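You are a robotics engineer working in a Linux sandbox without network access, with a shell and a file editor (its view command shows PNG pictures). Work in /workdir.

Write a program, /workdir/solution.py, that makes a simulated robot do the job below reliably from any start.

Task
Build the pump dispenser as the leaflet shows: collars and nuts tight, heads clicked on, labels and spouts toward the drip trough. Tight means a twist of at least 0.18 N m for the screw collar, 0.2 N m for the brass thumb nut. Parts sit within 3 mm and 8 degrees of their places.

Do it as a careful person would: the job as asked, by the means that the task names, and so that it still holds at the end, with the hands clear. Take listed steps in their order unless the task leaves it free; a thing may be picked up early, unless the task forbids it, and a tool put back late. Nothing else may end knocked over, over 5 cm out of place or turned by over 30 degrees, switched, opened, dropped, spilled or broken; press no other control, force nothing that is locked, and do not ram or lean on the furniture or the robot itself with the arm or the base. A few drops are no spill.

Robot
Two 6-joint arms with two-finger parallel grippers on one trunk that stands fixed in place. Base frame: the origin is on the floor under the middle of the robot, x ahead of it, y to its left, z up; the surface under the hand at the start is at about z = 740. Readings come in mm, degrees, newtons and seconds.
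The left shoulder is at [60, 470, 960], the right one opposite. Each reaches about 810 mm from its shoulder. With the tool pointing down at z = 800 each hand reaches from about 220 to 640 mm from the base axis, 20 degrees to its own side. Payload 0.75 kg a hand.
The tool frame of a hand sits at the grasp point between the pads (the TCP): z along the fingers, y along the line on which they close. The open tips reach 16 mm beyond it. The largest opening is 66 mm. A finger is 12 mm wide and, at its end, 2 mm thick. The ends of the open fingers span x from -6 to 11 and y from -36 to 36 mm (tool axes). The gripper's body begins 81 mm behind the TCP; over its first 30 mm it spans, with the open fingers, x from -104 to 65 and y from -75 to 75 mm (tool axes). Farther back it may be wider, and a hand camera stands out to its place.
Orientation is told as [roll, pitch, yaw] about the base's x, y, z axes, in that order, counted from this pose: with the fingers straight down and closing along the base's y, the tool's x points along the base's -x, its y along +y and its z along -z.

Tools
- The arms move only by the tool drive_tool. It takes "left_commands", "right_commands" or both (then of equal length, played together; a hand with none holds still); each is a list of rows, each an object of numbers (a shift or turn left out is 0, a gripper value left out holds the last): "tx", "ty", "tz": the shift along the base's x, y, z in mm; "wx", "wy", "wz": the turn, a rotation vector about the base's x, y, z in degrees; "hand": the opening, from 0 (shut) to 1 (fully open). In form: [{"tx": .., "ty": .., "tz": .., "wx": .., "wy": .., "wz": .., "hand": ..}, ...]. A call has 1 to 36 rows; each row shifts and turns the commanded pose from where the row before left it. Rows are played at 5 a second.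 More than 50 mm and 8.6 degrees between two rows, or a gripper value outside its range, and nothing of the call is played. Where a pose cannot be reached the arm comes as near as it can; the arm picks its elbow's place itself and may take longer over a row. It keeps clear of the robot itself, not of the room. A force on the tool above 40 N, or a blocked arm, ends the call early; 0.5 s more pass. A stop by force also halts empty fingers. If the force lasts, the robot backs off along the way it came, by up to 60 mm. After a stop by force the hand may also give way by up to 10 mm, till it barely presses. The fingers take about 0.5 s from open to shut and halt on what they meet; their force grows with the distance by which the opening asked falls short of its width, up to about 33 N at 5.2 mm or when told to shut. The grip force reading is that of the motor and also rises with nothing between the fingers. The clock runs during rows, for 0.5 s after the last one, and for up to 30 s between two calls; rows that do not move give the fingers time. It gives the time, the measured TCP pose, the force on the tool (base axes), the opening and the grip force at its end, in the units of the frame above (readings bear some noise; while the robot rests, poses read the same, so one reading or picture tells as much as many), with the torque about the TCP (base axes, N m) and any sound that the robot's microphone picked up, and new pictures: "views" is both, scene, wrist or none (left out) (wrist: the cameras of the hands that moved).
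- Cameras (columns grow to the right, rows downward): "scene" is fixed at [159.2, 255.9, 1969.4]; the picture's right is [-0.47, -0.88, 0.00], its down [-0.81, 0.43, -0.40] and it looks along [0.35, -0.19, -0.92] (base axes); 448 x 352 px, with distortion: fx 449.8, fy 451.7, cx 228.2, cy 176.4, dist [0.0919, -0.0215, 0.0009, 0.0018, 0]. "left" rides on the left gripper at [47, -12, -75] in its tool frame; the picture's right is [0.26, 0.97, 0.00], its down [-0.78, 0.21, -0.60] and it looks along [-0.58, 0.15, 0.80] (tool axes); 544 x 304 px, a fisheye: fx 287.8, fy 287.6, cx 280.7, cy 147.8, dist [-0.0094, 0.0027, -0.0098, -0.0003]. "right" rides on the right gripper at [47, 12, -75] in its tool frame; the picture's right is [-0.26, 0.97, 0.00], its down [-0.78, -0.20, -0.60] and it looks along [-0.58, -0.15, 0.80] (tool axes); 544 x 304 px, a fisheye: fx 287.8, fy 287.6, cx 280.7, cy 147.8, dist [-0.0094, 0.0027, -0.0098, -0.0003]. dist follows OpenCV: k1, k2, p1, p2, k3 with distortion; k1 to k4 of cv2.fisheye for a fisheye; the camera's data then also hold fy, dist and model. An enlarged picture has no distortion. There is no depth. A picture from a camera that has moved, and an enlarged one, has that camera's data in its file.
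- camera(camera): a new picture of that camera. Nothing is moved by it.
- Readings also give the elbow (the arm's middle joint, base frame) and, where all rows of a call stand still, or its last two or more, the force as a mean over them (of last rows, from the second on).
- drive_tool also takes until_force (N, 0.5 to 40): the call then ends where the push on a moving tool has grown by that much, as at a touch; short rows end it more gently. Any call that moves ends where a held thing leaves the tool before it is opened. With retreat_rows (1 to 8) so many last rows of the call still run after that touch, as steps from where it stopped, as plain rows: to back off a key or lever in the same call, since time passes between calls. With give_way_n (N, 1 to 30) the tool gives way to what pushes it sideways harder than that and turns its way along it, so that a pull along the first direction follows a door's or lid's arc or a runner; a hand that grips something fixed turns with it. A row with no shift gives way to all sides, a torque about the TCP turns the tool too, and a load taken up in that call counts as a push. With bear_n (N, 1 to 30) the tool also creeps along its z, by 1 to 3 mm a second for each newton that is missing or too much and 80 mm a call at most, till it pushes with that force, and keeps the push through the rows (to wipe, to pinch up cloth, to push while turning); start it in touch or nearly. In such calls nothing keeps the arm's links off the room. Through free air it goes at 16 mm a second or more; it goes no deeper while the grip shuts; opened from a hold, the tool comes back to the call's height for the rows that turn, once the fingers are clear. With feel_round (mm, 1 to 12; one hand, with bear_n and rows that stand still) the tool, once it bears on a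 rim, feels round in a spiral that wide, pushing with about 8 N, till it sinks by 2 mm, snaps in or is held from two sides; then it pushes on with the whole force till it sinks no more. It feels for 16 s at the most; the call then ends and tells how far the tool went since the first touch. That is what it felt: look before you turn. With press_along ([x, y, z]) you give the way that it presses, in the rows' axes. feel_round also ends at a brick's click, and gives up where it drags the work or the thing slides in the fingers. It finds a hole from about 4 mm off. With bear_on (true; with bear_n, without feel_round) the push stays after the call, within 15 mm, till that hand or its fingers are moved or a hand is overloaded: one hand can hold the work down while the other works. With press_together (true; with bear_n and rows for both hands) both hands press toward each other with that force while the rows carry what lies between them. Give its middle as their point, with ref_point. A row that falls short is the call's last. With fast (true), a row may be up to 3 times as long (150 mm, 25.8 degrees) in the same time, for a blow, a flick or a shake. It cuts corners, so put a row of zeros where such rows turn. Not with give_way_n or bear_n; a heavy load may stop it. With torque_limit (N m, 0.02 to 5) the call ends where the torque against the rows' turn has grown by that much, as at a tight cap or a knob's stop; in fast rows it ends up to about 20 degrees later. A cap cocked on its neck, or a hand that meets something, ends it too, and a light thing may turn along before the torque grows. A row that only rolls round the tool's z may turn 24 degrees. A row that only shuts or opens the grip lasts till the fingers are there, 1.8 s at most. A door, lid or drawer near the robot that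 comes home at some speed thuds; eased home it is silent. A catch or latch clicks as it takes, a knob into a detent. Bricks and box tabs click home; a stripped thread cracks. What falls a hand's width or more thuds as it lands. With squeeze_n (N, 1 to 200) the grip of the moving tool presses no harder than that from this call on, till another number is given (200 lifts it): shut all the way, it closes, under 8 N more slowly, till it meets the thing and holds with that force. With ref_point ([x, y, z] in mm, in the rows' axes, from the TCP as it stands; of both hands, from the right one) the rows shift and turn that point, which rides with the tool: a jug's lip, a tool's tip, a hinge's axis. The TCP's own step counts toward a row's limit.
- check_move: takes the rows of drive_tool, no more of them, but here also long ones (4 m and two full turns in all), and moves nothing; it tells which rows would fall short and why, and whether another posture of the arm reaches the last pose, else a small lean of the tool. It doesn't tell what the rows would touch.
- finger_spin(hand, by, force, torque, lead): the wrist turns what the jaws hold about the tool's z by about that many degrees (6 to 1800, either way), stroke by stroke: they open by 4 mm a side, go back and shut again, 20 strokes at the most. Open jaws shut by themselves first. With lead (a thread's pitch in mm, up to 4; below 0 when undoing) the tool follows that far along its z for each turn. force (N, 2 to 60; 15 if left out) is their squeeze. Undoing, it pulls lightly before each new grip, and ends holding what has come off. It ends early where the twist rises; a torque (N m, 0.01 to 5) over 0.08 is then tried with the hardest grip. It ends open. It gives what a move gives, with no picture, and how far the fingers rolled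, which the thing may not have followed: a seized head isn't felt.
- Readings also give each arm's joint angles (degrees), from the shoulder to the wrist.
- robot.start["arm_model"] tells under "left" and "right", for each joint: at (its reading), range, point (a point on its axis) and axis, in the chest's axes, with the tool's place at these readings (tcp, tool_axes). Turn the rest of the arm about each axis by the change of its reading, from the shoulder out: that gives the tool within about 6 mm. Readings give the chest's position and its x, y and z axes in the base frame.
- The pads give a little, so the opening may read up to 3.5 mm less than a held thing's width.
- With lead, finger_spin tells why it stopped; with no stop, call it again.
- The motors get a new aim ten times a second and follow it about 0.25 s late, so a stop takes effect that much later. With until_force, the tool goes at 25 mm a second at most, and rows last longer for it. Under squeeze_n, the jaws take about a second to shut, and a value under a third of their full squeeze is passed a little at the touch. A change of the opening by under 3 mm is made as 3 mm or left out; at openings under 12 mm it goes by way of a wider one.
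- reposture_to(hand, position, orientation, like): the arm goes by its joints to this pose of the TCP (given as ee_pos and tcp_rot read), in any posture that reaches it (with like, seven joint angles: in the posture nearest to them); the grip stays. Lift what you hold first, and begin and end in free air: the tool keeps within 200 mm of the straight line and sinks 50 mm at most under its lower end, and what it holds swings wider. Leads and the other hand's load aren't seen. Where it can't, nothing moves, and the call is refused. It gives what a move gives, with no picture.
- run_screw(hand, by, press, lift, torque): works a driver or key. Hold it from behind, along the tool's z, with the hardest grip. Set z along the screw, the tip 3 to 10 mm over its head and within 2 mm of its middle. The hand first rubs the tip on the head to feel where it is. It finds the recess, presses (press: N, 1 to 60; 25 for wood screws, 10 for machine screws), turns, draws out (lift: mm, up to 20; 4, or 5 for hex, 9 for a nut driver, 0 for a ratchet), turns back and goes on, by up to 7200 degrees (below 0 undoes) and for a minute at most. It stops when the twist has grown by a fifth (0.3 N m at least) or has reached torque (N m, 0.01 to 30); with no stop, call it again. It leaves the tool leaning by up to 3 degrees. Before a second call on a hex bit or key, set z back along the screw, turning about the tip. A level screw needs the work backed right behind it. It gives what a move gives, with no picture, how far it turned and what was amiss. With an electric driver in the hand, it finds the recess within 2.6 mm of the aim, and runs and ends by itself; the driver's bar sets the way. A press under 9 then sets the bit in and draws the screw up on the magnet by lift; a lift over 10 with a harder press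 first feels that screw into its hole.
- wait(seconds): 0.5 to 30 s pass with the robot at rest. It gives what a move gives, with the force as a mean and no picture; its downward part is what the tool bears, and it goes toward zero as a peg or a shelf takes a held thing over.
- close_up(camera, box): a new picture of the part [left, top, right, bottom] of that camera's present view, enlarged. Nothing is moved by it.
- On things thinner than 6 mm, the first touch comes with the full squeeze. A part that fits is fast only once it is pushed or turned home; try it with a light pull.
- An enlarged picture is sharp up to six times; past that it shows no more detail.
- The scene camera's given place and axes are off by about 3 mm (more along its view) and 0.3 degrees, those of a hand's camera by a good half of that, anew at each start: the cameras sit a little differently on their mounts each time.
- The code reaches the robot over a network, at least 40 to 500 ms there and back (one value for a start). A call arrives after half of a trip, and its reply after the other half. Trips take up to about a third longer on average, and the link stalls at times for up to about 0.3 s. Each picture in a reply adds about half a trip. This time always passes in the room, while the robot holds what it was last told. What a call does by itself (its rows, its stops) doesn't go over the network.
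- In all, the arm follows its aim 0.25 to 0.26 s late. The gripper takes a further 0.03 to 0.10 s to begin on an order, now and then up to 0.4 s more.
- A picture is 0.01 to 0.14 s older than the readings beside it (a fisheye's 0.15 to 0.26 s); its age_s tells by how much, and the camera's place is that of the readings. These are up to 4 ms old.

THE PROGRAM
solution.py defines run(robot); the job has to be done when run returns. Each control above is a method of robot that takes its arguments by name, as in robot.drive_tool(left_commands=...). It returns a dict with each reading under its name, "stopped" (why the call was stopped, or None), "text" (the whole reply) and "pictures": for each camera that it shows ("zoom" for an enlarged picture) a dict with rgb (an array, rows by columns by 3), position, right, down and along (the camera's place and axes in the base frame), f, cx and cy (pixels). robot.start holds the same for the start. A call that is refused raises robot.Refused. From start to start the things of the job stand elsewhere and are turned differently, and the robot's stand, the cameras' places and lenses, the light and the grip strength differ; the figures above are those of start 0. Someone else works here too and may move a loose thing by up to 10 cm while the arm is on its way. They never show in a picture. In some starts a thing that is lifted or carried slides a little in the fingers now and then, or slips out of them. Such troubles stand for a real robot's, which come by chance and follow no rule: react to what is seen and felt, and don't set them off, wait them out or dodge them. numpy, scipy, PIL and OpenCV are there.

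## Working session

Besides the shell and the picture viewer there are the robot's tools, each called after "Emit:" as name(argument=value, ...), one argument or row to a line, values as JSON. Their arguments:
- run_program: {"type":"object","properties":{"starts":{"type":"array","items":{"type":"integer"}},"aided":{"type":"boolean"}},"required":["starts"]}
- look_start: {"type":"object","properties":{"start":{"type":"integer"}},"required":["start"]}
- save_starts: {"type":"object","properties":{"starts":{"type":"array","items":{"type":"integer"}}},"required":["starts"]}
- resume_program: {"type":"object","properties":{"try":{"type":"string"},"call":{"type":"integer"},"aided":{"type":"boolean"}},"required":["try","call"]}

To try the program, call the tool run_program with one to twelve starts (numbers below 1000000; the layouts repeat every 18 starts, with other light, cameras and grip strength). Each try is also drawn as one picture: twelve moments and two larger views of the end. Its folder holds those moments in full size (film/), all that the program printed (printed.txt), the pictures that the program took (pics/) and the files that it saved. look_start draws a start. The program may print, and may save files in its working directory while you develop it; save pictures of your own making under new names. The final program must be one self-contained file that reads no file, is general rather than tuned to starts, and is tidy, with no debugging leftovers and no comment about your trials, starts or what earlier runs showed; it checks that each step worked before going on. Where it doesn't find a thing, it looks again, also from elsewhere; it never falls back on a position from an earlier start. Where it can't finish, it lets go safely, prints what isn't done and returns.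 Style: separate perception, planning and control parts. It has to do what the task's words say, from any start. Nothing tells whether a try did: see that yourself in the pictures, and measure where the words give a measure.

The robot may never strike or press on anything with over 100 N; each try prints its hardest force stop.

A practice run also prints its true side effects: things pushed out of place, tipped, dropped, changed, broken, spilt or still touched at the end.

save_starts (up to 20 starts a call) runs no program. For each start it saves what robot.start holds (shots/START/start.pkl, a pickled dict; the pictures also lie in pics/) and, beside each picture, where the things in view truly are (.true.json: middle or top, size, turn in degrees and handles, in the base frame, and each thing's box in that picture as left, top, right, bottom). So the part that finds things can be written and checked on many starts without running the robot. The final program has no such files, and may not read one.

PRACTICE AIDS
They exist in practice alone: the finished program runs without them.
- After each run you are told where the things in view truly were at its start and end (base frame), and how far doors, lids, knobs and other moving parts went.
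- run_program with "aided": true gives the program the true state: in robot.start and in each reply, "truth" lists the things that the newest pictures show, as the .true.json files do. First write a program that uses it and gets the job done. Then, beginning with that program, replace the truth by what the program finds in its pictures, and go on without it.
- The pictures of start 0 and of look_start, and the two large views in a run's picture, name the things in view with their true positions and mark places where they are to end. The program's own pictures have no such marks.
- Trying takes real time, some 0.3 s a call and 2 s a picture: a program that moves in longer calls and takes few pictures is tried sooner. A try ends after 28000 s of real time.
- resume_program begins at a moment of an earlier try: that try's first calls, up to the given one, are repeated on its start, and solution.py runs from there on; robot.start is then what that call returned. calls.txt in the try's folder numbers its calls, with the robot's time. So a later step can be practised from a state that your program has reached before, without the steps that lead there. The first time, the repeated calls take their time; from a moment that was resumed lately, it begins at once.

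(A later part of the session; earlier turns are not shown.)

```bash
cd /workdir && cat src/f_plan.py
```

```text
# ======================================================================================
# Planning
# ======================================================================================

BUILDER = "left"            # the arm that assembles
WRIST_REACH = 593.0         # from the shoulder, with the elbow still a little bent
JOINT_RANGE = np.array([(-165, -95, 28, -100, 14, -166), (165, 69.3, 165, 100, 120, 166)])
JOINT_MARGIN = np.array([10, 2, 6, 40, 10, 40])
TRUNK_FRONT, TRUNK_TOP = 178.0, 830.0     # the gripper has to stay before the trunk, or the TCP above it
GRIPPER = np.array([(0, 0, 0), *itertools.product((-38, 53), (-75, 75), (-90,))], float)
PAD = np.array([0.0, 0.0, 11.0])        # the middle of the grip in the tool frame
FINGERTIP = np.array([3.8, 0.0, 11.0])  # the middle of the pads, which lies a little off the wrist's axis
WRIST_TURN = 160.0          # how far the last joint is wound either way for screwing
OFF_CENTRE_PULL = 40.0      # a longer pull in an outer pocket would swing the stand round
NO_POINTS = np.zeros((0, 3))
AZIMUTHS = np.arange(0, 360, 15)


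@dataclass(eq=False)
class Place:
    """Where a part belongs."""
    kind: Kind
    stand: Thing
    offset: tuple           # from the part that it sits on, or else from the stand
    rims: tuple             # the heights above its seat at which it may catch on its way down
    base: "Place" = None
    proud: float = 0.0      # the height at which it rests until it is screwed or pressed home
    leeway: tuple = (2.8, 2.8, 2.8)     # how far off a part that sits right may be seen
    sides: tuple = (0,)     # the azimuths on the stand along which to check on it
    thing: Thing = None     # the part, once it has been put there
    wound: float = 0.0      # degrees that it has been screwed down
    fast: bool = False      # it was felt to be tight, or heard to snap
    done: bool = False      # it was seen to sit right

    @property
    def host(self):
        return self.base.thing if self.base else self.stand

    @property
    def pose(self):
        return pose_of(apply(self.host.pose, self.offset), self.stand.pose[:3, :3])

    def miss(self, thing):
        """The twist from the place to a thing, leaving out the turns that make no difference."""
        yaw = yaw_of(thing.pose) - yaw_of(self.pose)
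        allowed = yaw - wrap(yaw, self.kind.span) if self.kind.span else yaw
        return twist_between(spun(self.pose, allowed), thing.pose)

    def bears(self, thing):
        miss = self.miss(thing)
        return np.linalg.norm(miss[:2]) < 15 and miss[2] > -8

    def holds(self, thing):
        """Whether a thing has got past the rims."""
        miss = self.miss(thing)
        return np.linalg.norm(miss[:2]) < 4 and miss[2] < self.rims[-1] - 2 and tilt_of(thing.pose) < 10

    def seats(self, thing):
        miss = self.miss(thing)
        return np.linalg.norm(np.r_[miss[:2], max(miss[2], 0)] / self.leeway) < 1 and np.linalg.norm(miss[3:]) < 6


def leaflet_places(stand):
    """All places in the order of the leaflet's steps."""
    trough = [Place(TROUGH, stand, (SEAT_X, 0, PLATE_TOP), (RAIL_TOP - PLATE_TOP,), leeway=(8, 8, 1.2), sides=(90, -90))]
    flasks = [Place(kind, stand, (ROW_X, y, PLATE_TOP), (POCKET_TOP - PLATE_TOP,))
              for kind, y in zip(FLASKS, POCKET_YS)]
    tubes = [Place(TUBE, stand, (0, 0, NECK_TOP + 1), (TUBE_LENGTH, 25), flask) for flask in flasks]
    collars = [Place(COLLAR, stand, (0, 0, 94.5), (52, 37, 14), flask, 7.5) for flask in flasks]
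    bar = [Place(BAR, stand, (ROW_X, 0, POST_TOP), (34, STUD_TOP - POST_TOP), leeway=(3, 3, 5))]
    nuts = [Place(NUT, stand, (ROW_X, y, POST_TOP + BAR_THICKNESS), (14,), proud=6, leeway=(3, 3, 4)) for y in POST_YS]
    heads = [Place(HEAD, stand, (0, 0, STEM_TOP - 9.5), (11.0,), tube, 6) for tube in tubes]
    return trough + flasks + tubes + collars + bar + nuts + heads


def free_sleeve(world, rack):
    """The place in the rack that is farthest from any tube."""
    sleeves = [Place(TUBE, rack, (0, y, SLEEVE_TOP), (TUBE_LENGTH, 25)) for y in SLEEVE_YS]
    tubes = np.array([tube.position for tube in world.all(TUBE)])
    return max(sleeves, key=lambda sleeve: np.linalg.norm(tubes - sleeve.pose[:3, 3], axis=1).min())


def next_aim(misses):
    """The likeliest offset of a hole from where it is seen, after a part has missed it at some offsets."""
    spots = table_grid(0.25, [(-4, -4), (3, 3)])[:, :2]
    chance = np.exp(-np.linalg.norm(spots, axis=1) / 0.7)
    for miss in misses:
        chance *= 1 - 0.9 * np.exp(-np.sum((spots - miss) ** 2, axis=1))
    return spots[chance.argmax()]


def obstacles(world, *but):
    return np.vstack([NO_POINTS] + [thing.skin for thing in world.all() if thing not in but])


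def reach_to(side, points):
    return np.linalg.norm((points - shoulder(side))[..., :2], axis=-1)


def tool_rotation(azimuth, pitch=0.0, roll=0.0):
    """The hand camera looks toward the azimuth, and with a pitch the fingers point that way too."""
    return turn(azimuth * UP) @ turn((0, -pitch, 0)) @ turn((roll, 0, 0)) @ TOOL_DOWN


def within_reach(side, tool):
    """The tool pose, drawn toward the shoulder at the same height if it is too far off."""
    wrist = apply(tool, -HAND_LENGTH * UP) - shoulder(side)
    excess = np.linalg.norm(wrist[:2]) - np.sqrt(WRIST_REACH ** 2 - wrist[2] ** 2)
    return shifted(tool, -max(excess, 0) * unit(wrist * (1, 1, 0)))


def lowest(tool, opening):
    return apply(tool, np.vstack(hand_hulls(opening)))[:, 2].min()


def above_table(tool, opening):
    return shifted(tool, max(TABLE_Z + 0.7 - lowest(tool, opening), 0) * UP)


def resting(kind, pose):
    """The pose, raised or lowered until a thing just touches the table."""
    return shifted(pose, (TABLE_Z - apply(pose, kind.shape.skin)[:, 2].min()) * UP)


def roll_of(tool):
    """By how much the line between the pads slopes."""
    return np.degrees(np.arcsin(np.clip(tool[2, 1], -1, 1)))


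def levelled(tool):
    """The tool pose, rolled back until neither finger hangs much lower than the other."""
    excess = roll_of(tool) - np.clip(roll_of(tool), -10, 10)
    return twist_about(apply(tool, PAD), np.r_[0, 0, 0, excess * unit(np.cross(UP, tool[:3, 1]))]) @ tool


def grasp_width(handle, tool):
    """The opening just before the fingers shut; with a roll it is less, to keep the lower finger up."""
    return max(handle.approach - abs(roll_of(tool)) / 2.5, handle.width + 7)


def way_out(tool, thing):
    """How far the tool has to back off along the fingers until they are above a thing."""
    return (thing.skin[:, 2].max() - apply(tool, (4, 0, TIP_Z))[2]) / max(-tool[2, 2], 0.6)


def clearance(tool, opening, points, stroke=0.0):
    return hand_distance(apply(inverse(tool), points), opening, stroke)


def nearby(points, centre, radius=270):
    return points[np.linalg.norm(points - centre, axis=1) < radius]


def strain(hand, tool):
    """A cost that grows toward the ends of the joints' ranges and is infinite past them."""
    joints = joints_for(hand.side, tool)
    readings = joints - (hand.true_joints - hand.joints)
    margins = np.minimum(np.minimum(joints, readings) - JOINT_RANGE[0], JOINT_RANGE[1] - readings)
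    if margins.min() <= 0 or reach_to(hand.side, tool[:3, 3]) < 170:
        return np.inf
    as_read = tool_pose(hand.side, readings) if tool[0, 3] < TRUNK_FRONT + 140 else tool
    from_trunk = max(apply(as_read, GRIPPER)[:, 0].min() - TRUNK_FRONT, as_read[2, 3] - TRUNK_TOP)
    if from_trunk <= 0:
        return np.inf
    bad_luck = sum(np.abs(joints - posture).max() < 10 for posture in hand.failures)
    return np.exp(-margins / JOINT_MARGIN).sum() + 2 * np.exp(-from_trunk / 10) + min(bad_luck, 1.5)


def effort(hand, tool, opening, rise, points, stroke=0.0):
    """The cost of working at a tool pose among obstacle points, and of rising from there."""
    cost = strain(hand, tool)
    if cost < np.inf:
        cost = max(cost, strain(hand, shifted(tool, rise * UP)))
    if cost < np.inf:
        gap = clearance(tool, opening, points, stroke)
        cost += 4 * np.exp(-gap / 6) if gap > -5 else np.inf
    return cost


def travel_height(world, hand, goal):
    """A height of the TCP at which the hand and its load pass over all that is near their way."""
    ends = [joints_for(hand.side, pose) for pose in (hand.pose, goal)]
    poses = [tool_pose(hand.side, joints) for joints in np.linspace(*ends, 7)]
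    body = np.vstack(hand_hulls(hand.opening) + ([apply(hand.held.local, hand.held.kind.shape.skin)] if hand.held else []))
    hang = max(-(body @ pose[2, :3]).min() for pose in poses)
    points = obstacles(world, hand.held, *world.all(LEAFLET))
    near = np.any([np.linalg.norm(points[:, :2] - pose[:2, 3], axis=1) < 170 for pose in poses], axis=0)
    return points[near, 2].max(initial=TABLE_Z) + hang + 25


def viewpoint(hand, point, azimuth, distance, slant):
    """The tool pose from which the hand camera sees a point between the open fingers."""
    rotation = tool_rotation(azimuth, slant - 24)
    return pose_of(point - rotation @ (hand.camera.local[:3, 3] + distance * turn((0, -24, 0)) @ UP), rotation)


def plan_look(hands, point, azimuth=None):
    """A (hand, tool pose) to look at a point: from above, or closely along an azimuth."""
    from_above = itertools.product((320, 380, 440), (0,), (25, 35, 45, 55, 65))
    from_aside = itertools.product((245, 290), (0, 25, -25, 50, -50), (35, 45, 55))
    for (distance, slew, slant), hand in itertools.product(from_above if azimuth is None else from_aside, hands):
        along = heading(point - shoulder(hand.side)) if azimuth is None else azimuth
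        tool = viewpoint(hand, point, along + slew, distance, slant)
        if strain(hand, tool) < 2 and lowest(tool, FULL_OPENING) > TABLE_Z + 180:
            return hand, tool
    return None


@dataclass
class Carry:
    """A way for a hand to take a thing to a goal."""
    cost: float
    hand: Hand
    thing: Thing
    handle: Handle = None
    grip: np.ndarray = None     # the tool's pose in the thing's frame


def grip_pose(handle, pad, azimuth, pitch, roll):
    """With a roll, the fingers go deeper, so that the upper one still gets hold of its edge."""
    rotation = tool_rotation(azimuth, pitch, roll)
    deeper = max(handle.width / 2 * np.sin(np.radians(abs(roll))) - 4, 0)
    return pose_of(handle.point - rotation @ (pad - deeper * UP), rotation)


def leans(kind, fitting):
    """The (cost, handle, pitch, roll) to try, cheapest first. To fit a tube, the camera has to see its end."""
    handle, pitches = kind.handles[0], (0, 12, -12, 24, -24, 36, 46)
    if fitting:
        pitches = (0, -10, -20, -28, -36, -44) if kind is TUBE else (0,)
    options = [(abs(pitch) / 25, handle, pitch, 0) for pitch in pitches]
    if kind is not TUBE:
        options.append((2, replace(handle, approach=handle.width + 7), 0, 0))
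    if kind.span == 180 and not fitting:
        options += [((abs(pitch) + 2 * abs(roll)) / 25, handle, pitch, roll)
                    for roll in (10, -10, 18, -18, 25, -25) for pitch in pitches if abs(roll) < 25 or not pitch]
        options += [(2.5 + abs(roll) / 12, rim, 0, roll) for rim in kind.handles[1:]
                    for roll in (25, -25, 30, -30, 36, -36, 42, -42)]
    return sorted(options, key=lambda option: option[0])


def spins(kind):
    """The turns about a thing's axis that make no difference."""
    return np.arange(0, 360, kind.span or 15)


def put_effort(hand, handle, tool, rise, points):
    return effort(hand, above_table(levelled(tool), handle.release), handle.release, rise, points)


def plan_carry(world, hand, thing, goal=None, rise=30, fitting=False, start=None):
    """The easiest grip that suits both where a thing is and where it has to go, if that is known."""
    kind, start = thing.kind, thing.pose if start is None else start
    others = obstacles(world, thing, *(world.all(CRADLE) if kind is BAR else ()))
    at_start, at_goal = (NO_POINTS if pose is None else nearby(others, pose[:3, 3]) for pose in (start, goal))
    pad, azimuths = PAD if fitting else FINGERTIP, AZIMUTHS
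    if kind.span == 180:
        azimuths = (90, 270)
    elif kind is HEAD:
        azimuths = AZIMUTHS[np.abs(wrap(AZIMUTHS, 180)) <= 30]

    @functools.cache
    def put_cost(handle, *angles):
        return 0 if goal is None else put_effort(hand, handle, goal @ grip_pose(handle, pad, *angles), rise, at_goal)

    best = Carry(np.inf, hand, thing)
    for (lean_cost, handle, pitch, roll), azimuth in itertools.product(leans(kind, fitting), azimuths):
        if lean_cost > best.cost:
            break
        grip = grip_pose(handle, pad, azimuth, pitch, roll)
        opening = grasp_width(handle, start @ grip)
        cost = lean_cost + effort(hand, start @ grip, opening, kind.lift, at_start, (opening - handle.width) / 2)
        if cost < best.cost and lowest(start @ grip, opening) > TABLE_Z - 2:
            cost += min(put_cost(handle, (azimuth + spin) % 360, pitch, roll) for spin in spins(kind))
            best = min(best, Carry(cost, hand, thing, handle, grip), key=lambda option: option.cost)
    return best


def easiest_goal(world, hand, goal, rise):
    """The goal for a held thing, spun so that the hand gets there most easily; None if it cannot."""
    thing = hand.held
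    points = nearby(obstacles(world, thing), goal[:3, 3])
    costs = {spin: put_effort(hand, thing.handle, spun(goal, spin) @ inverse(thing.local), rise, points)
             for spin in (spins(thing.kind) if tilt_of(goal) < 5 else [0])}
    spin = min(costs, key=costs.get)
    return spun(goal, spin) if costs[spin] < np.inf else None


def gaps_to(points):
    """A function that tells how far spots on the table are from the nearest of some points."""
    cell, origin = 4, TABLE_AREA[0] - 200
    size = ((TABLE_AREA[1] + 200 - origin) / cell).astype(int)

    def cells(spots):
        return tuple(np.moveaxis(np.clip((spots[..., :2] - origin) / cell, 0, size - 1).astype(int), -1, 0))

    free = np.ones(size, np.uint8)
    free[cells(points)] = 0
    gaps = cell * cv2.distanceTransform(free, cv2.DIST_L2, 5)
    return lambda spots: gaps[cells(spots)]


def free_spots(world, hand, thing, keep_clear=NO_POINTS, builder_reach=565):
    """Yields poses on the table with room about them that both that hand and the builder reach."""
    points = np.vstack([obstacles(world, thing), keep_clear])
    gaps, tall_gaps = gaps_to(points), gaps_to(points[points[:, 2] > TABLE_Z + 70])
    spots = table_grid(10)
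    to_builder, to_hand = reach_to(BUILDER, spots), reach_to(hand.side, spots)
    spot_cost = (np.maximum(110 - tall_gaps(spots), 0) / 25 + np.linalg.norm(spots - thing.position, axis=1) / 500
                 + np.maximum(to_builder - 535, 0) / 30 + np.maximum(to_hand - 560, 0) / 50
                 + np.maximum(TABLE_AREA[0, 0] + 100 - spots[:, 0], 0) / 12)
    reached = (to_builder > 285) & (to_builder < builder_reach) & (to_hand < 670)
    spots, spot_cost = spots[reached], spot_cost[reached]
    turns = np.arange(-thing.kind.span / 2, thing.kind.span / 2, 15) if thing.kind.span else np.zeros(1)
    rim = thing.kind.shape.skin[::max(1, len(thing.kind.shape.skin) // 80)]
    costs = []
    for angle in turns:
        footprints = spots[:, None] + rim @ turn((yaw_of(thing.pose) + angle) * UP).T
        gap = gaps(footprints).min(1)
        rim_gap = np.minimum(footprints[..., :2] - TABLE_AREA[0], TABLE_AREA[1] - footprints[..., :2]).min((1, 2))
        cost = spot_cost + np.maximum(40 - gap, 0) / 8 + abs(angle) / 180
        costs.append(np.where((rim_gap > 15) & (gap > 12), cost, np.inf))
    costs = np.array(costs)
    while costs.min() < np.inf:
        row, column = np.unravel_index(costs.argmin(), costs.shape)
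        yield upright(*spots[column], yaw_of(thing.pose) + turns[row])
        costs[np.ix_(np.abs(turns - turns[row]) < 25, np.linalg.norm(spots - spots[column], axis=1) < 35)] = np.inf


def plan_righting(world, thing, keep_clear):
    """A (carry, goal) that tips a fallen part a quarter turn toward upright, or lays it where that can be done.

    A way to do so is a handle, the hand's azimuth against the part's top end, and its pitches as it takes the part
    and as it puts it down. A tube cannot stand, so it is only tipped on its way into a flask.
    """
    kind, points = thing.kind, obstacles(world, thing)
    tips = [(kind.handles[0], 180, 51, -38), (kind.handles[0], 0, -38, 51)][:1 if kind is TUBE else 2]
    tips = [(kind.handles[1], 0, -24, 52)] if kind is HEAD else tips
    moves = [(kind.handles[-1], side, pitch, pitch) for side in (0, 180) for pitch in (0, 24, 42)]

    def cost_at(hand, handle, tool):
        return effort(hand, tool, handle.approach, 30, nearby(points, tool[:3, 3]))

    def taking(hand, pose, handle, side, pitch):
        """The cheapest (cost, tool pose) to take the part from a pose."""
        ends = [heading(pose[:3, 2])] if tilt_of(pose) < 135 else [heading(-pose[:3, 0])] if kind.span else AZIMUTHS
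        rotations = [tool_rotation(end + side, pitch) for end in ends]
        tools = [above_table(pose_of(apply(pose, handle.point) - rotation @ FINGERTIP, rotation), handle.approach)
                 for rotation in rotations]
        return min(((cost_at(hand, handle, tool), tool) for tool in tools), key=lambda option: option[0])

    plans = []
    for hand in world.hands.values():
        spots = [spot[:3, 3] for spot in itertools.islice(free_spots(world, hand, thing, keep_clear, 1000), 8)]
        for handle, side, before, after in moves + tips * (kind is not TUBE):
            pick_cost, tool = taking(hand, thing.pose, handle, side, before)
            grip, pick_cost = inverse(thing.pose) @ tool, pick_cost + (8 + before / 25) * (before == after)
            for spot, slew in itertools.product(spots if pick_cost < np.inf else (), (60, 100, -60, -100)):
                azimuth = heading(spot - shoulder(hand.side)) + slew
                goal = resting(kind, pose_of(spot, tool_rotation(azimuth, after) @ grip[:3, :3].T))
                goal = shifted(goal, (spot - apply(goal, kind.shape.middle)) * (1, 1, 0))
                onward = min(4, *(taking(hand, goal, *way[:3])[0] for way in tips)) if tilt_of(goal) > 45 else 0
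                cost = pick_cost + cost_at(hand, handle, above_table(goal @ grip, handle.release)) + onward
                plans.append((Carry(cost + reach_to(BUILDER, spot) / 300, hand, thing, handle, grip), goal))
    return min((plan for plan in plans if plan[0].cost < np.inf), key=lambda plan: plan[0].cost, default=None)


def plan_shift(world, thing, keep_clear=NO_POINTS):
    """A (carry, spot) that brings a thing to where the builder can take it: from straight above, if possible."""
    if tilt_of(thing.pose) > 45:
        return plan_righting(world, thing, keep_clear)
    plans = []
    for hand in world.hands.values():
        if plan_carry(world, hand, thing).cost == np.inf:
            continue
        options = ((spot, reach < 600) for reach in (565, 650)
                   for spot in itertools.islice(free_spots(world, hand, thing, keep_clear, reach), 12))
        for spot, near in options:
            if plan_carry(world, world.hands[BUILDER], thing, fitting=near, start=spot).cost < 2.2:
                carry = plan_carry(world, hand, thing, spot)
                if carry.cost < np.inf:
                    carry.cost += 0 if near else 5
                    plans.append((carry, spot))
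                    break
    return min(plans, key=lambda plan: plan[0].cost, default=None)


def beyond_reach(stand_pose):
    """By how much the farthest place on the stand is too far for the builder's upright tool."""
    posts, pockets = (reach_to(BUILDER, apply(stand_pose, [(ROW_X, y, 0) for y in ys])) for ys in (POST_YS, POCKET_YS))
    return max(posts.max() - 556, pockets.max() - 536)


def swept(points, shift):
    return np.vstack([points + step for step in np.linspace(0, shift, 2 + int(np.linalg.norm(shift) / 20))])


def sideways_load(side, point, shift):
    """A cost for pulling across an arm: its first joint stalls where the pull's line passes far from the shoulder."""
    return max(abs(np.cross(point - shoulder(side), unit(shift))[2]) - 380, 0) ** 2 / 3000


def stand_route(world, stand):
    """One or two straight moves that bring the stand into reach past the fewest things."""
    others = [(thing.loose, thing.skin) for thing in world.all() if thing is not stand and thing.parent is None]
    plate = stand.skin[stand.skin[:, 2] < TABLE_Z + 2]

    def cost_of(start, shift):
        gaps = gaps_to(swept(plate + start + 15 * unit(shift), shift - 15 * unit(shift)))
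        crowding = sum(np.clip((45 - gaps(skin).min()) / 15, 0, 1 if loose else 3) ** 4 for loose, skin in others)
        pocket = apply(stand.pose, (ROW_X, 0, 0)) + start
        pull = min(max(reach_to(side, pocket) - 690, 0) / 8 + sideways_load(side, pocket, shift) for side in SIDES)
        return 1 + np.linalg.norm(shift) / 100 + crowding + pull

    options = []
    for pull in (0, 60, 120, 180, 220):
        first = np.array([-pull, 0.0, 0.0])
        first_cost = cost_of(0, first) if pull else 0
        for direction in (turn(angle * UP)[:, 0] for angle in range(90, 200, 6)):
            ends = (first + length * direction for length in range(20, 420, 10))
            end = next((end for end in ends if beyond_reach(shifted(stand.pose, end)) < -18), None)
            if end is not None and (plate + end)[:, 0].min() > TABLE_AREA[0, 0] + 30:
                hindrance = max(600 - reach_to("right", plate + end).min(), 0) / 40
                legs = [first, end - first] if pull else [end]
                options.append((first_cost + cost_of(first, end - first) + hindrance, legs))
    return min(options, key=lambda option: option[0], default=(None, []))[1]


@dataclass
class Drag:
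    """A pull on the stand by shut fingers in one of its pockets."""
    cost: float
    hand: Hand
    hook: np.ndarray        # the tool's pose in the stand's frame
    shift: np.ndarray


def plan_drag(world, stand, shift):
    """The easiest pull that moves the stand by a shift, or by a share of it."""
    points = obstacles(world, *[thing for thing in world.all() if thing.loose])
    fixtures = obstacles(world, *[thing for thing in world.all() if thing.loose or thing.root is stand])
    flasks = np.vstack([NO_POINTS] + [flask.position for flask in world.all(*FLASKS)])
    empty = [y for y in POCKET_YS if not len(nearby(flasks, apply(stand.pose, (ROW_X, y, 0)), 50))]

    def gets_through(hand, tool, way):
        return (strain(hand, shifted(tool, way)) < 2
                and clearance(tool, 0, nearby(swept(fixtures, -way - 30 * unit(way)), tool[:3, 3])) > 10)

    drags = []
    for hand, y, slew, pitch in itertools.product(world.hands.values(), empty, range(-45, 46, 15), range(0, 49, 8)):
        tips = apply(stand.pose, (ROW_X, y, POCKET_TOP - 24 + pitch / 4))
        azimuth = heading(tips - shoulder(hand.side)) + slew
        rotation = tool_rotation(azimuth, pitch)
        tool = pose_of(tips + pitch / 4 * turn(azimuth * UP)[:, 0] - rotation @ (4, 0, TIP_Z), rotation)
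        moment = np.cross(tips - apply(stand.pose, (5, 0, 0)), unit(shift))[2]
        cost = (effort(hand, tool, 0, 40, nearby(points, tips)) + abs(moment) / 50 + pitch / 16
                + abs(wrap(azimuth + 180 - heading(shift))) / 50 + sideways_load(hand.side, tips, shift))
        shares = np.multiply((1, 0.6, 0.3), min(OFF_CENTRE_PULL / np.linalg.norm(shift), 1) if y else 1)
        share = cost < np.inf and next((share for share in shares if gets_through(hand, tool, share * shift)), 0)
        if share:
            drags.append(Drag(cost + 4 * (1 - share), hand, inverse(stand.pose) @ tool, share * shift))
    return min(drags, key=lambda drag: drag.cost, default=None)


def drag_room(stand, drag, legs):
    """Points in the space that the stand and the low parts of the dragging hand pass through."""
    hand = apply(stand.pose @ drag.hook, np.vstack(hand_hulls(0)))
    return (np.vstack([swept(stand.skin + start, leg) for start, leg in zip([0, *legs], legs)]),
            swept(hand[hand[:, 2] < TABLE_Z + 130], drag.shift))


def in_the_way(world, stand, stand_room, hand_room):
    """The loose things that a drag would run into, the tall ones first."""
    now, later, to_hand = gaps_to(stand.skin), gaps_to(stand_room), gaps_to(hand_room)
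    things = [thing for thing in world.all() if thing.loose
              and (later(thing.skin).min() < min(22, now(thing.skin).min() - 5)
                   or thing.kind in FLASKS and to_hand(thing.skin).min() < 25)]
    return sorted(things, key=lambda thing: -thing.handle.point[2])
```

```bash
cd /workdir && cat src/h_robot.py src/j_job.py
```

```text
# ======================================================================================
# Control: finding and handling the parts
# ======================================================================================

class Robot:
    """The two arms and their cameras."""

    def __init__(self, robot):
        self.robot, self.world = robot, World(robot.start)
        self.arms = {side: Arm(robot, self.world, side) for side in SIDES}

    def use(self, side):
        """Gives one arm, once the other is out of its way."""
        for other in self.arms.values():
            if other.side != side and other.hand.joints[0] > -10:
                other.rest()
        return self.arms[side]

    def clear_view(self, area):
        """Swings each arm aside until it hides as little as it can of an area from the scene camera."""
        sight = Sight(self.world, self.world.overview, self.world.scene)
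        pixels = sight.project(table_grid(20, area))
        for side, arm in self.arms.items():
            hidden = {swing: sight.view.pick(sight.cover(arm_hulls(side, Arm.REST + (swing, 0, 0, 0, 0, 0), 66)), pixels).sum()
                      for swing in (0, -40, -75)}
            arm.rest(min(hidden, key=hidden.get))

    def survey(self, area):
        """An enlarged view of an area from the scene camera."""
        self.clear_view(area)
        overview, tiles = self.world.overview, []
        counts = np.ceil((area[1] - area[0]) / 305).astype(int)
        for cell in np.ndindex(*counts):
            middle = area[0] + (np.add(cell, 0.5) / counts) * (area[1] - area[0])
            point = apply(inverse(overview.pose), (*middle, TABLE_Z + 30))
            radius = np.max((area[1] - area[0]) / counts) / 2 + 54
            half = radius * overview.focal / point[2] * overview.size / overview.size[1]
            corner = np.clip(overview.project(point) - half, 0, np.maximum(overview.size - 2 * half, 0))
            box = np.r_[corner, np.minimum(corner + 2 * half, overview.size)].astype(int).tolist()
            tiles.append(View(self.robot.close_up(camera="scene", box=box)["pictures"]["zoom"]))
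        return Sight(self.world, stitched(tiles), self.world.scene)

    def peer_at(self, point, *wanted, side=None, azimuth=None):
        """Looks at a point with a hand camera; None if no arm gets there."""
        sides = [side] if side else sorted(SIDES, key=lambda side: reach_to(side, point))
        plan = plan_look([self.world.hands[side] for side in sides], point, azimuth)
        if not plan:
            return None
        arm = self.use(plan[0].side)
        arm.travel(plan[1], None if arm.hand.held else FULL_OPENING)
        return arm.look(*wanted)

    def read_label(self, flask):
        """Looks at a flask's faces until it is clear which bears the label, and spins its model to suit."""
        faces = sorted((0, 90, 180, 270), key=lambda face: abs(wrap(yaw_of(flask.pose) + face)))
        for face in list(faces):
            pose = spun(flask.pose, face)
            sight = face in faces and self.peer_at(apply(pose, LABEL), flask, azimuth=yaw_of(pose))
            if sight:
                self.insist_on(flask, sight)
                faces = ([face for face in faces if sight.printed(flask, face)]
                         or [face for face in faces if sight.printed(flask, face) is None])
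            if len(faces) == 1:
                self.world.hand_over(flask, flask.parent, faces[0])
                return
        raise Setback(f"the label of the {flask.kind.name} cannot be made out")

    @staticmethod
    def insist_on(thing, sight):
        if not sight.confirms(thing):
            thing.lost, thing.root.lost = True, not sight.confirms(thing.root)
            raise Setback(f"the {thing.kind.name} is not where it was")

    def sights_of(self, *areas):
        """Yields (view, area): the scene camera's of each area, then the hands', beginning with what was hidden."""
        for area in areas:
            sight = self.survey(area).track()
            yield sight, area
        grid = table_grid(20, area)
        hidden, middle = grid[~sight.view.shows(sight.project(grid))], np.mean(areas[0], axis=0)
        spots = table_grid(200, area + [(90,), (-10,)])
        for spot in sorted(spots, key=lambda spot: np.linalg.norm(spot[:2] - middle) - 5 * len(nearby(hidden, spot, 130))):
            sight = self.peer_at(spot)
            if sight:
                yield sight, area

    def locate(self, things):
        """Looks for things as they are laid out until all are found."""
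        return any(all([sight.find(thing, area) for thing in things if thing.lost])
                   for sight, area in self.sights_of(TABLE_AREA))

    def search_for(self, thing):
        """Looks for a thing that has been moved or has fallen, from near to far."""
        for sight, area in self.sights_of(around(thing.position, 150), TABLE_TOP):
            if sight.recall(thing):
                return True
            if sight.find(thing, area, tumbled=True):
                if thing.kind.shape.radius < 40:
                    close, thing.lost = around(thing.position, 30), True
                    self.survey(close).find(thing, close, tumbled=True)
                    thing.lost = False
                return True
        return False

    def grasp(self, carry):
        arm, thing, handle = self.use(carry.hand.side), carry.thing, carry.handle
        planned, opening = thing.position, grasp_width(handle, thing.pose @ carry.grip)

        def tool(back):
            if np.linalg.norm(thing.position - planned) > 20:
                raise Setback(f"the {thing.kind.name} has moved")
            return above_table(thing.pose @ carry.grip, opening) @ pose_of(-back * UP)

        thing.handle, clear = handle, way_out(tool(0), thing)
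        arm.travel(tool(clear + 25), handle.approach)
        self.insist_on(thing, arm.look(thing))
        arm.go(tool(clear + 4))
        self.insist_on(thing, arm.align(lambda: tool(clear + 4), [thing], (opening - handle.width) / 7))
        arm.go(tool(0), 15, opening)
        arm.align(lambda: tool(0), [thing], 1.5, 2)
        if not arm.grips(handle):
            arm.hand.failures.append(arm.hand.true_joints)
            arm.set_opening(handle.approach)
            arm.go(tool(clear + 25))
            self.world.loosen(thing, 5 * ON_TABLE)
            raise Setback(f"the fingers missed the {thing.kind.name}")
        arm.give.unsettle(0.1)
        return arm

    def pick(self, carry):
        arm, thing = self.grasp(carry), carry.thing
        arm.hand.held, thing.fitted, thing.haunts = thing, False, [(thing.parent, thing.local)]
        self.world.hand_over(thing, arm.hand)
        pads = arm.hand.pose @ pose_of(PAD)
        if thing.kind is BAR and arm.hand.opening < BAR_WEB:
            roll = roll_of(arm.hand.pose) * unit(np.cross(pads[:3, 1], UP))
            thing.local = inverse(arm.hand.pose) @ twist_about(thing.grip_point, np.r_[0, 0, 0, roll]) @ thing.pose
        self.world.loosen(thing, (0.7, 2, 0.5, 1.5, 1.5, 2), pads)
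        miss = np.r_[(pads[:3, 3] - thing.grip_point), 0, 0, 0]
        across = np.r_[pads[:3, 1], 0, 0, 0] / (2 if thing.handle in thing.kind.handles[1:] else 0.3)
        self.world.measure(thing, arm.hand, thing.grip_point, np.outer(across, across), across * (across @ miss))
        arm.go(shifted(arm.hand.pose, thing.kind.lift * UP))
        return arm

    def release(self, arm, thing):
        """Opens the fingers a little and backs off a thing."""
        arm.set_opening(thing.handle.release)
        arm.go(arm.hand.pose @ pose_of(-(way_out(arm.hand.pose, thing) + 15) * UP))
        self.world.loosen(thing, (1, 1, 2, 1.5, 1.5, 2))

    def set_down(self, arm, spots):
        """Puts the held thing on the first of some spots that the hand gets to."""
        thing = arm.hand.held
        goals = (easiest_goal(self.world, arm.hand, spot, 30) for spot in spots)
        goal = next((goal for goal in goals if goal is not None), None)
        if goal is None:
            raise Setback(f"there is nowhere to put the {thing.kind.name}")

        def tool(height):
            pose = resting(thing.kind, levelled(goal @ inverse(thing.local)) @ thing.local) @ inverse(thing.local)
            return shifted(above_table(pose, thing.handle.release), height * UP)

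        arm.travel(tool(18))
        arm.look(thing)
        arm.go(tool(-1), 8, push=TOUCH)
        self.world.hand_over(thing, None)
        arm.hand.held = None
        self.release(arm, thing)
        settled = resting(thing.kind, thing.pose)
        if tilt_of(settled) < 45:
            settled = upright(*thing.position[:2], yaw=yaw_of(thing.pose))
        self.world.loosen(thing, np.array([1, 1, 5, 5, 5, 0.5]) * (1 + abs(tilt_of(thing.pose) - tilt_of(settled)) / 6))
        self.world.constrain(thing, None, settled, 100 * ON_TABLE + rocking(settled))
        thing.lost = not arm.look(thing).confirms(thing)

    def shift(self, thing, keep_clear=NO_POINTS):
        """Moves a thing to a free spot near the builder; False if there is no way."""
        plan = plan_shift(self.world, thing, keep_clear)
        if plan:
            self.set_down(self.pick(plan[0]), plan[1:])
        return bool(plan)

    def insert(self, arm, place):
        """Lowers the held part into a place. Where it lands on a rim, it is lifted and tried a little aside."""
        thing, world = arm.hand.held, self.world
        wanted, grip = [thing, place.stand, place.host], thing.local
        goal = easiest_goal(world, arm.hand, place.pose, place.rims[0] + 12)
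        if goal is None:
            raise Setback(f"the {thing.kind.name} cannot be put in as it is held")
        spin, hover = yaw_of(goal) - yaw_of(place.pose), max(place.rims[0] + 15, 45)

        def tool(height, aside=(0, 0)):
            if np.linalg.norm(twist_between(grip, thing.local)[3:]) > 12:
                raise Setback(f"the {thing.kind.name} has turned in the fingers")
            return shifted(spun(place.pose, spin), (*aside, height)) @ inverse(thing.local)

        def sinks(aim, below, pace=6):
            arm.go(aim, pace, push=TOUCH)
            return place.miss(thing)[2] < below

        def get_past(rim):
            misses = []
            while len(misses) < 18:
                aside = next_aim(misses)
                if not sinks(tool(rim + 4, aside), rim + 16, 15):
                    break
                arm.align(lambda: tool(rim + 4, aside), wanted, 1.0, 3)
                misses.append(place.miss(thing)[:2])
                if sinks(tool(max(rim - 8, -2), aside), rim - 2.5):
                    if rim > place.rims[-1] or rim < place.proud + 10 or sinks(tool(-2.5, aside), 5):
                        return
                arm.allow_for_slip()
            raise Setback(f"the {thing.kind.name} does not go in")

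        wrist = arm.hand.readings_for(tool(0))[5]
        spin += WRIST_TURN - wrist if thing.kind.thread else 0
        thing.haunts += [(place.host, inverse(place.host.pose) @ shifted(spun(place.pose, spin), height * UP))
                         for height in (place.proud, *place.rims)]
        crosswise = 90 * np.sign(wrist) if thing.kind is BAR else 0     # lengthwise, the bar hides the stand
        arm.travel(spun(tool(hover), crosswise))
        self.insist_on(place.stand, arm.look(*wanted))
        if crosswise:
            arm.go(tool(hover), 45)
        for rim in place.rims:
            get_past(rim)
        world.hand_over(thing, place.host)
        arm.hand.held, place.thing, place.wound, place.fast = None, thing, 0.0, False
        world.loosen(thing, (1, 1, 1, 1, 1, 1))
        world.constrain(thing, place.host, spun(place.pose, spin), (0.6, 0.6, 100, 1, 1, 100))

    def drag(self, stand, drag):
        arm = self.use(drag.hand.side)
        arm.travel(stand.pose @ drag.hook @ pose_of(-55 * UP), 0)
        arm.align(lambda: stand.pose @ drag.hook @ pose_of(-55 * UP), [stand], 4, 3)
        arm.go(stand.pose @ drag.hook, 15)
        start = arm.hand.pose
        slack = 20 * unit(drag.shift)
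        arm.go(shifted(start, drag.shift + slack), 12, push=6 * unit(drag.shift) - 6 * UP)
        moved = (arm.hand.position - start[:3, 3]) * (1, 1, 0) - slack
        arm.go(shifted(start, moved), push=TOUCH)
        arm.go(arm.hand.pose @ pose_of(-55 * UP))
        self.world.put(stand, None, shifted(stand.pose, moved), (8, 8, 0.15, 0.15, 0.15, 8))
        stand.lost = not arm.look(stand).confirms(stand)


# ======================================================================================
# The job
# ======================================================================================

class Job(Robot):
    LAID_OUT = (STAND, SHAMPOO, BODY_WASH, RACK, BAR, CONDITIONER, TROUGH) + 3 * (HEAD,) + 3 * (COLLAR,) + 2 * (NUT,)

    def __init__(self, robot):
        super().__init__(robot)
        self.leaflet, self.cradle = Thing(self.world, LEAFLET), Thing(self.world, CRADLE)
        self.laid_out = [Thing(self.world, kind) for kind in self.LAID_OUT]
        self.tubes = [Thing(self.world, TUBE) for _ in SLEEVE_YS]
        self.stand, self.rack, self.bar = (self.laid_out[self.LAID_OUT.index(kind)] for kind in (STAND, RACK, BAR))
        self.builder = self.arms[BUILDER]
        self.places = leaflet_places(self.stand)

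    def take_stock(self):
        """Finds all things, and calibrates each hand against them."""
        world = self.world
        for arm in self.arms.values():
            arm.get_in_step()
        self.clear_view(TABLE_AREA)
        if self.leaflet.lost:
            overview = Sight(world, View(self.robot.camera(camera="scene")["pictures"]["scene"]), world.scene)
            overview.find(self.leaflet, TABLE_AREA + [(300, 0), (150, 0)])
        if not self.locate(self.laid_out):
            raise Setback("not found: " + ", ".join(thing.kind.name for thing in self.laid_out if thing.lost))
        world.put(self.cradle, None, shifted(self.bar.pose, -CRADLE_TOP * UP), 3 * ON_TABLE)
        for tube, y in zip(self.tubes, SLEEVE_YS):
            world.put(tube, self.rack, pose_of((0, y, SLEEVE_TOP)), (1.5, 1.5, 0.3, 0.5, 0.5, 0.1))
        for side, thing in (("right", self.bar), ("left", self.stand)):
            sight = self.peer_at(thing.position + (-60, 0, 0), thing, side=side)
            (sight or self.arms[side].sight()).calibrate()

    def bring_stand(self, leeway=-4.0):
        """Clears the way and drags the stand until the builder reaches all of it."""
        for _ in range(20):
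            if beyond_reach(self.stand.pose) < leeway:
                return
            legs = stand_route(self.world, self.stand)
            drag = legs and plan_drag(self.world, self.stand, legs[0])
            if not drag:
                break
            rooms = drag_room(self.stand, drag, legs)
            blocking = in_the_way(self.world, self.stand, *rooms)
            if not blocking:
                self.drag(self.stand, drag)
            elif not any(self.shift(thing, np.vstack(rooms)) for thing in blocking):
                break
            self.recover()
        raise Setback("the stand cannot be brought into reach")

    def plan_fit(self, place, thing):
        return plan_carry(self.world, self.builder.hand, thing, place.pose, place.rims[0] + 12, True)

    def fetch(self, place):
        """Has the builder pick up a part for a place, after those out of its reach or fallen were set up for it."""
        used = [other.thing for other in self.places if other.done]
        parts = [place.thing] if place.thing else [thing for thing in self.world.all(place.kind) if thing not in used]
        for thing in 5 * parts:
            if self.plan_fit(place, thing).cost == np.inf and self.shift(thing):
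                self.recover()
        if place.kind in FLASKS:
            self.read_label(parts[0])
        carry = min((self.plan_fit(place, thing) for thing in parts), key=lambda carry: carry.cost)
        if carry.cost == np.inf:
            raise Setback(f"no {place.kind.name} can be taken to its place")
        self.pick(carry)

    def take_hold(self, place):
        """Grips a part that is in its place already, and turns it to face the right way."""
        carry = self.plan_fit(place, place.thing)
        if carry.cost == np.inf:
            raise Setback(f"the {place.kind.name} cannot be gripped in its place")
        arm = self.grasp(carry)
        back = twist_about(place.thing.position, place.miss(place.thing) * (0, 0, 0, 0, 0, -1))
        arm.go(back @ arm.hand.pose, push=TOUCH)
        place.thing.local = spun(place.thing.local, yaw_of(back))

    def fit(self, place):
        """One part of the leaflet. After a setback, it goes on from where the part has got to."""
        self.bring_stand(leeway=12)
        thing = place.thing = next(filter(place.bears, self.world.all(place.kind)), None)
        if not (thing and place.seats(thing) and (place.fast or not place.proud)):
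            self.builder.heard = ""
            if thing and place.proud and place.holds(thing):
                self.take_hold(place)
            else:
                self.fetch(place)
                self.insert(self.builder, place)
            self.fasten(place)
        self.check(place)

    def fasten(self, place):
        """Screws or presses the gripped part home, if it needs that, and lets go of it."""
        arm, thing = self.builder, place.thing
        thing.fitted = True
        try:
            if place.proud and not place.fast:
                place.fast = Screwing(arm, place).run() if place.kind.thread else snaps_on(arm)
            if place.kind is TROUGH:
                rub_in(arm, place)
        finally:
            self.release(arm, thing)
            self.world.loosen(self.stand, 0.5 * ON_TABLE)
        if place.kind is HEAD:
            self.world.loosen(thing, (0, 0, 5, 0, 0, 0))
            if not place.fast and arm.look(thing, self.stand).confirms(thing):
                place.fast = press_with_fingertips(arm, thing)

    def check(self, place):
        """Sees that a part sits right: from where the hand is, or else from elsewhere."""
        thing = place.thing
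        if not (self.builder.look(thing, self.stand).confirms(thing) and place.seats(thing)) or place.kind is TROUGH:
            self.world.loosen(thing, (2, 2, 3, 3, 3, 4))
            sights = [self.peer_at(thing.grip_point, thing, self.stand, azimuth=yaw_of(self.stand.pose) + side)
                      for side in place.sides]
            thing.lost = not any(sight and sight.confirms(thing) for sight in sights)
            self.recover()
        if place.kind in FLASKS and place.holds(thing):
            self.read_label(thing)
        if not place.seats(thing):
            raise Setback(f"the {place.kind.name} does not sit right")
        if place.kind.thread and not place.fast:
            raise Setback(f"the {place.kind.name} does not get tight")
        place.done = thing.fitted = True

    def inspect(self):
        """A last look from the front; a head that has been turned since it was fitted is turned back."""
        heads = [place for place in self.places if place.kind is HEAD]
        for place in heads:
            self.world.loosen(place.thing, (0, 0, 0, 0, 0, 6))
        self.peer_at(heads[1].thing.position, *(place.thing for place in heads), azimuth=yaw_of(self.stand.pose))
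        for place in heads:
            place.done = place.seats(place.thing)
            if not place.done:
                self.fit(place)

    def put_away(self, arm):
        """Frees a hand: a tube goes back into the rack, anything else onto the table."""
        thing = arm.hand.held
        if thing.kind is TUBE:
            self.insert(arm, free_sleeve(self.world, self.rack))
            self.release(arm, thing)
        else:
            self.set_down(arm, itertools.islice(free_spots(self.world, arm.hand, thing), 20))

    def recover(self):
        """Finds what has been lost, and frees the hands."""
        things = self.laid_out + self.tubes
        for thing in 3 * things:
            if thing.lost and not self.search_for(thing):
                break
        for thing in things:
            if thing.lost:
                raise Setback(f"the {thing.kind.name} cannot be found")
        for arm in self.arms.values():
            if arm.hand.held:
                self.put_away(arm)

    def steps(self):
        fits = [functools.partial(self.fit, place) for place in self.places]
        return [self.take_stock, self.bring_stand, *fits, self.inspect]

    def attempt(self, step, tries=7):
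        """Does a step, trying again after each setback."""
        for left in reversed(range(tries)):
            try:
                if step != self.take_stock:
                    self.recover()
                return step()
            except Setback as setback:
                if not left:
                    raise
                print(f"Trying again, as {setback}.")

    def wind_up(self):
        """Lets go of what is held, takes the hands clear and tells what is left undone."""
        for arm in self.arms.values():
            with contextlib.suppress(Setback):
                if arm.hand.held:
                    self.put_away(arm)
            with contextlib.suppress(Setback):
                arm.rest()
        undone = [place.kind.name for place in self.places if not place.done]
        print("Not done: " + ", ".join(undone) + "." if undone else "The dispenser is built.")


def run(robot):
    job = Job(robot)
    try:
        for step in job.steps():
            job.attempt(step)
    except Setback as setback:
        print(f"Giving up, as {setback}.")
    finally:
        job.wind_up()
```

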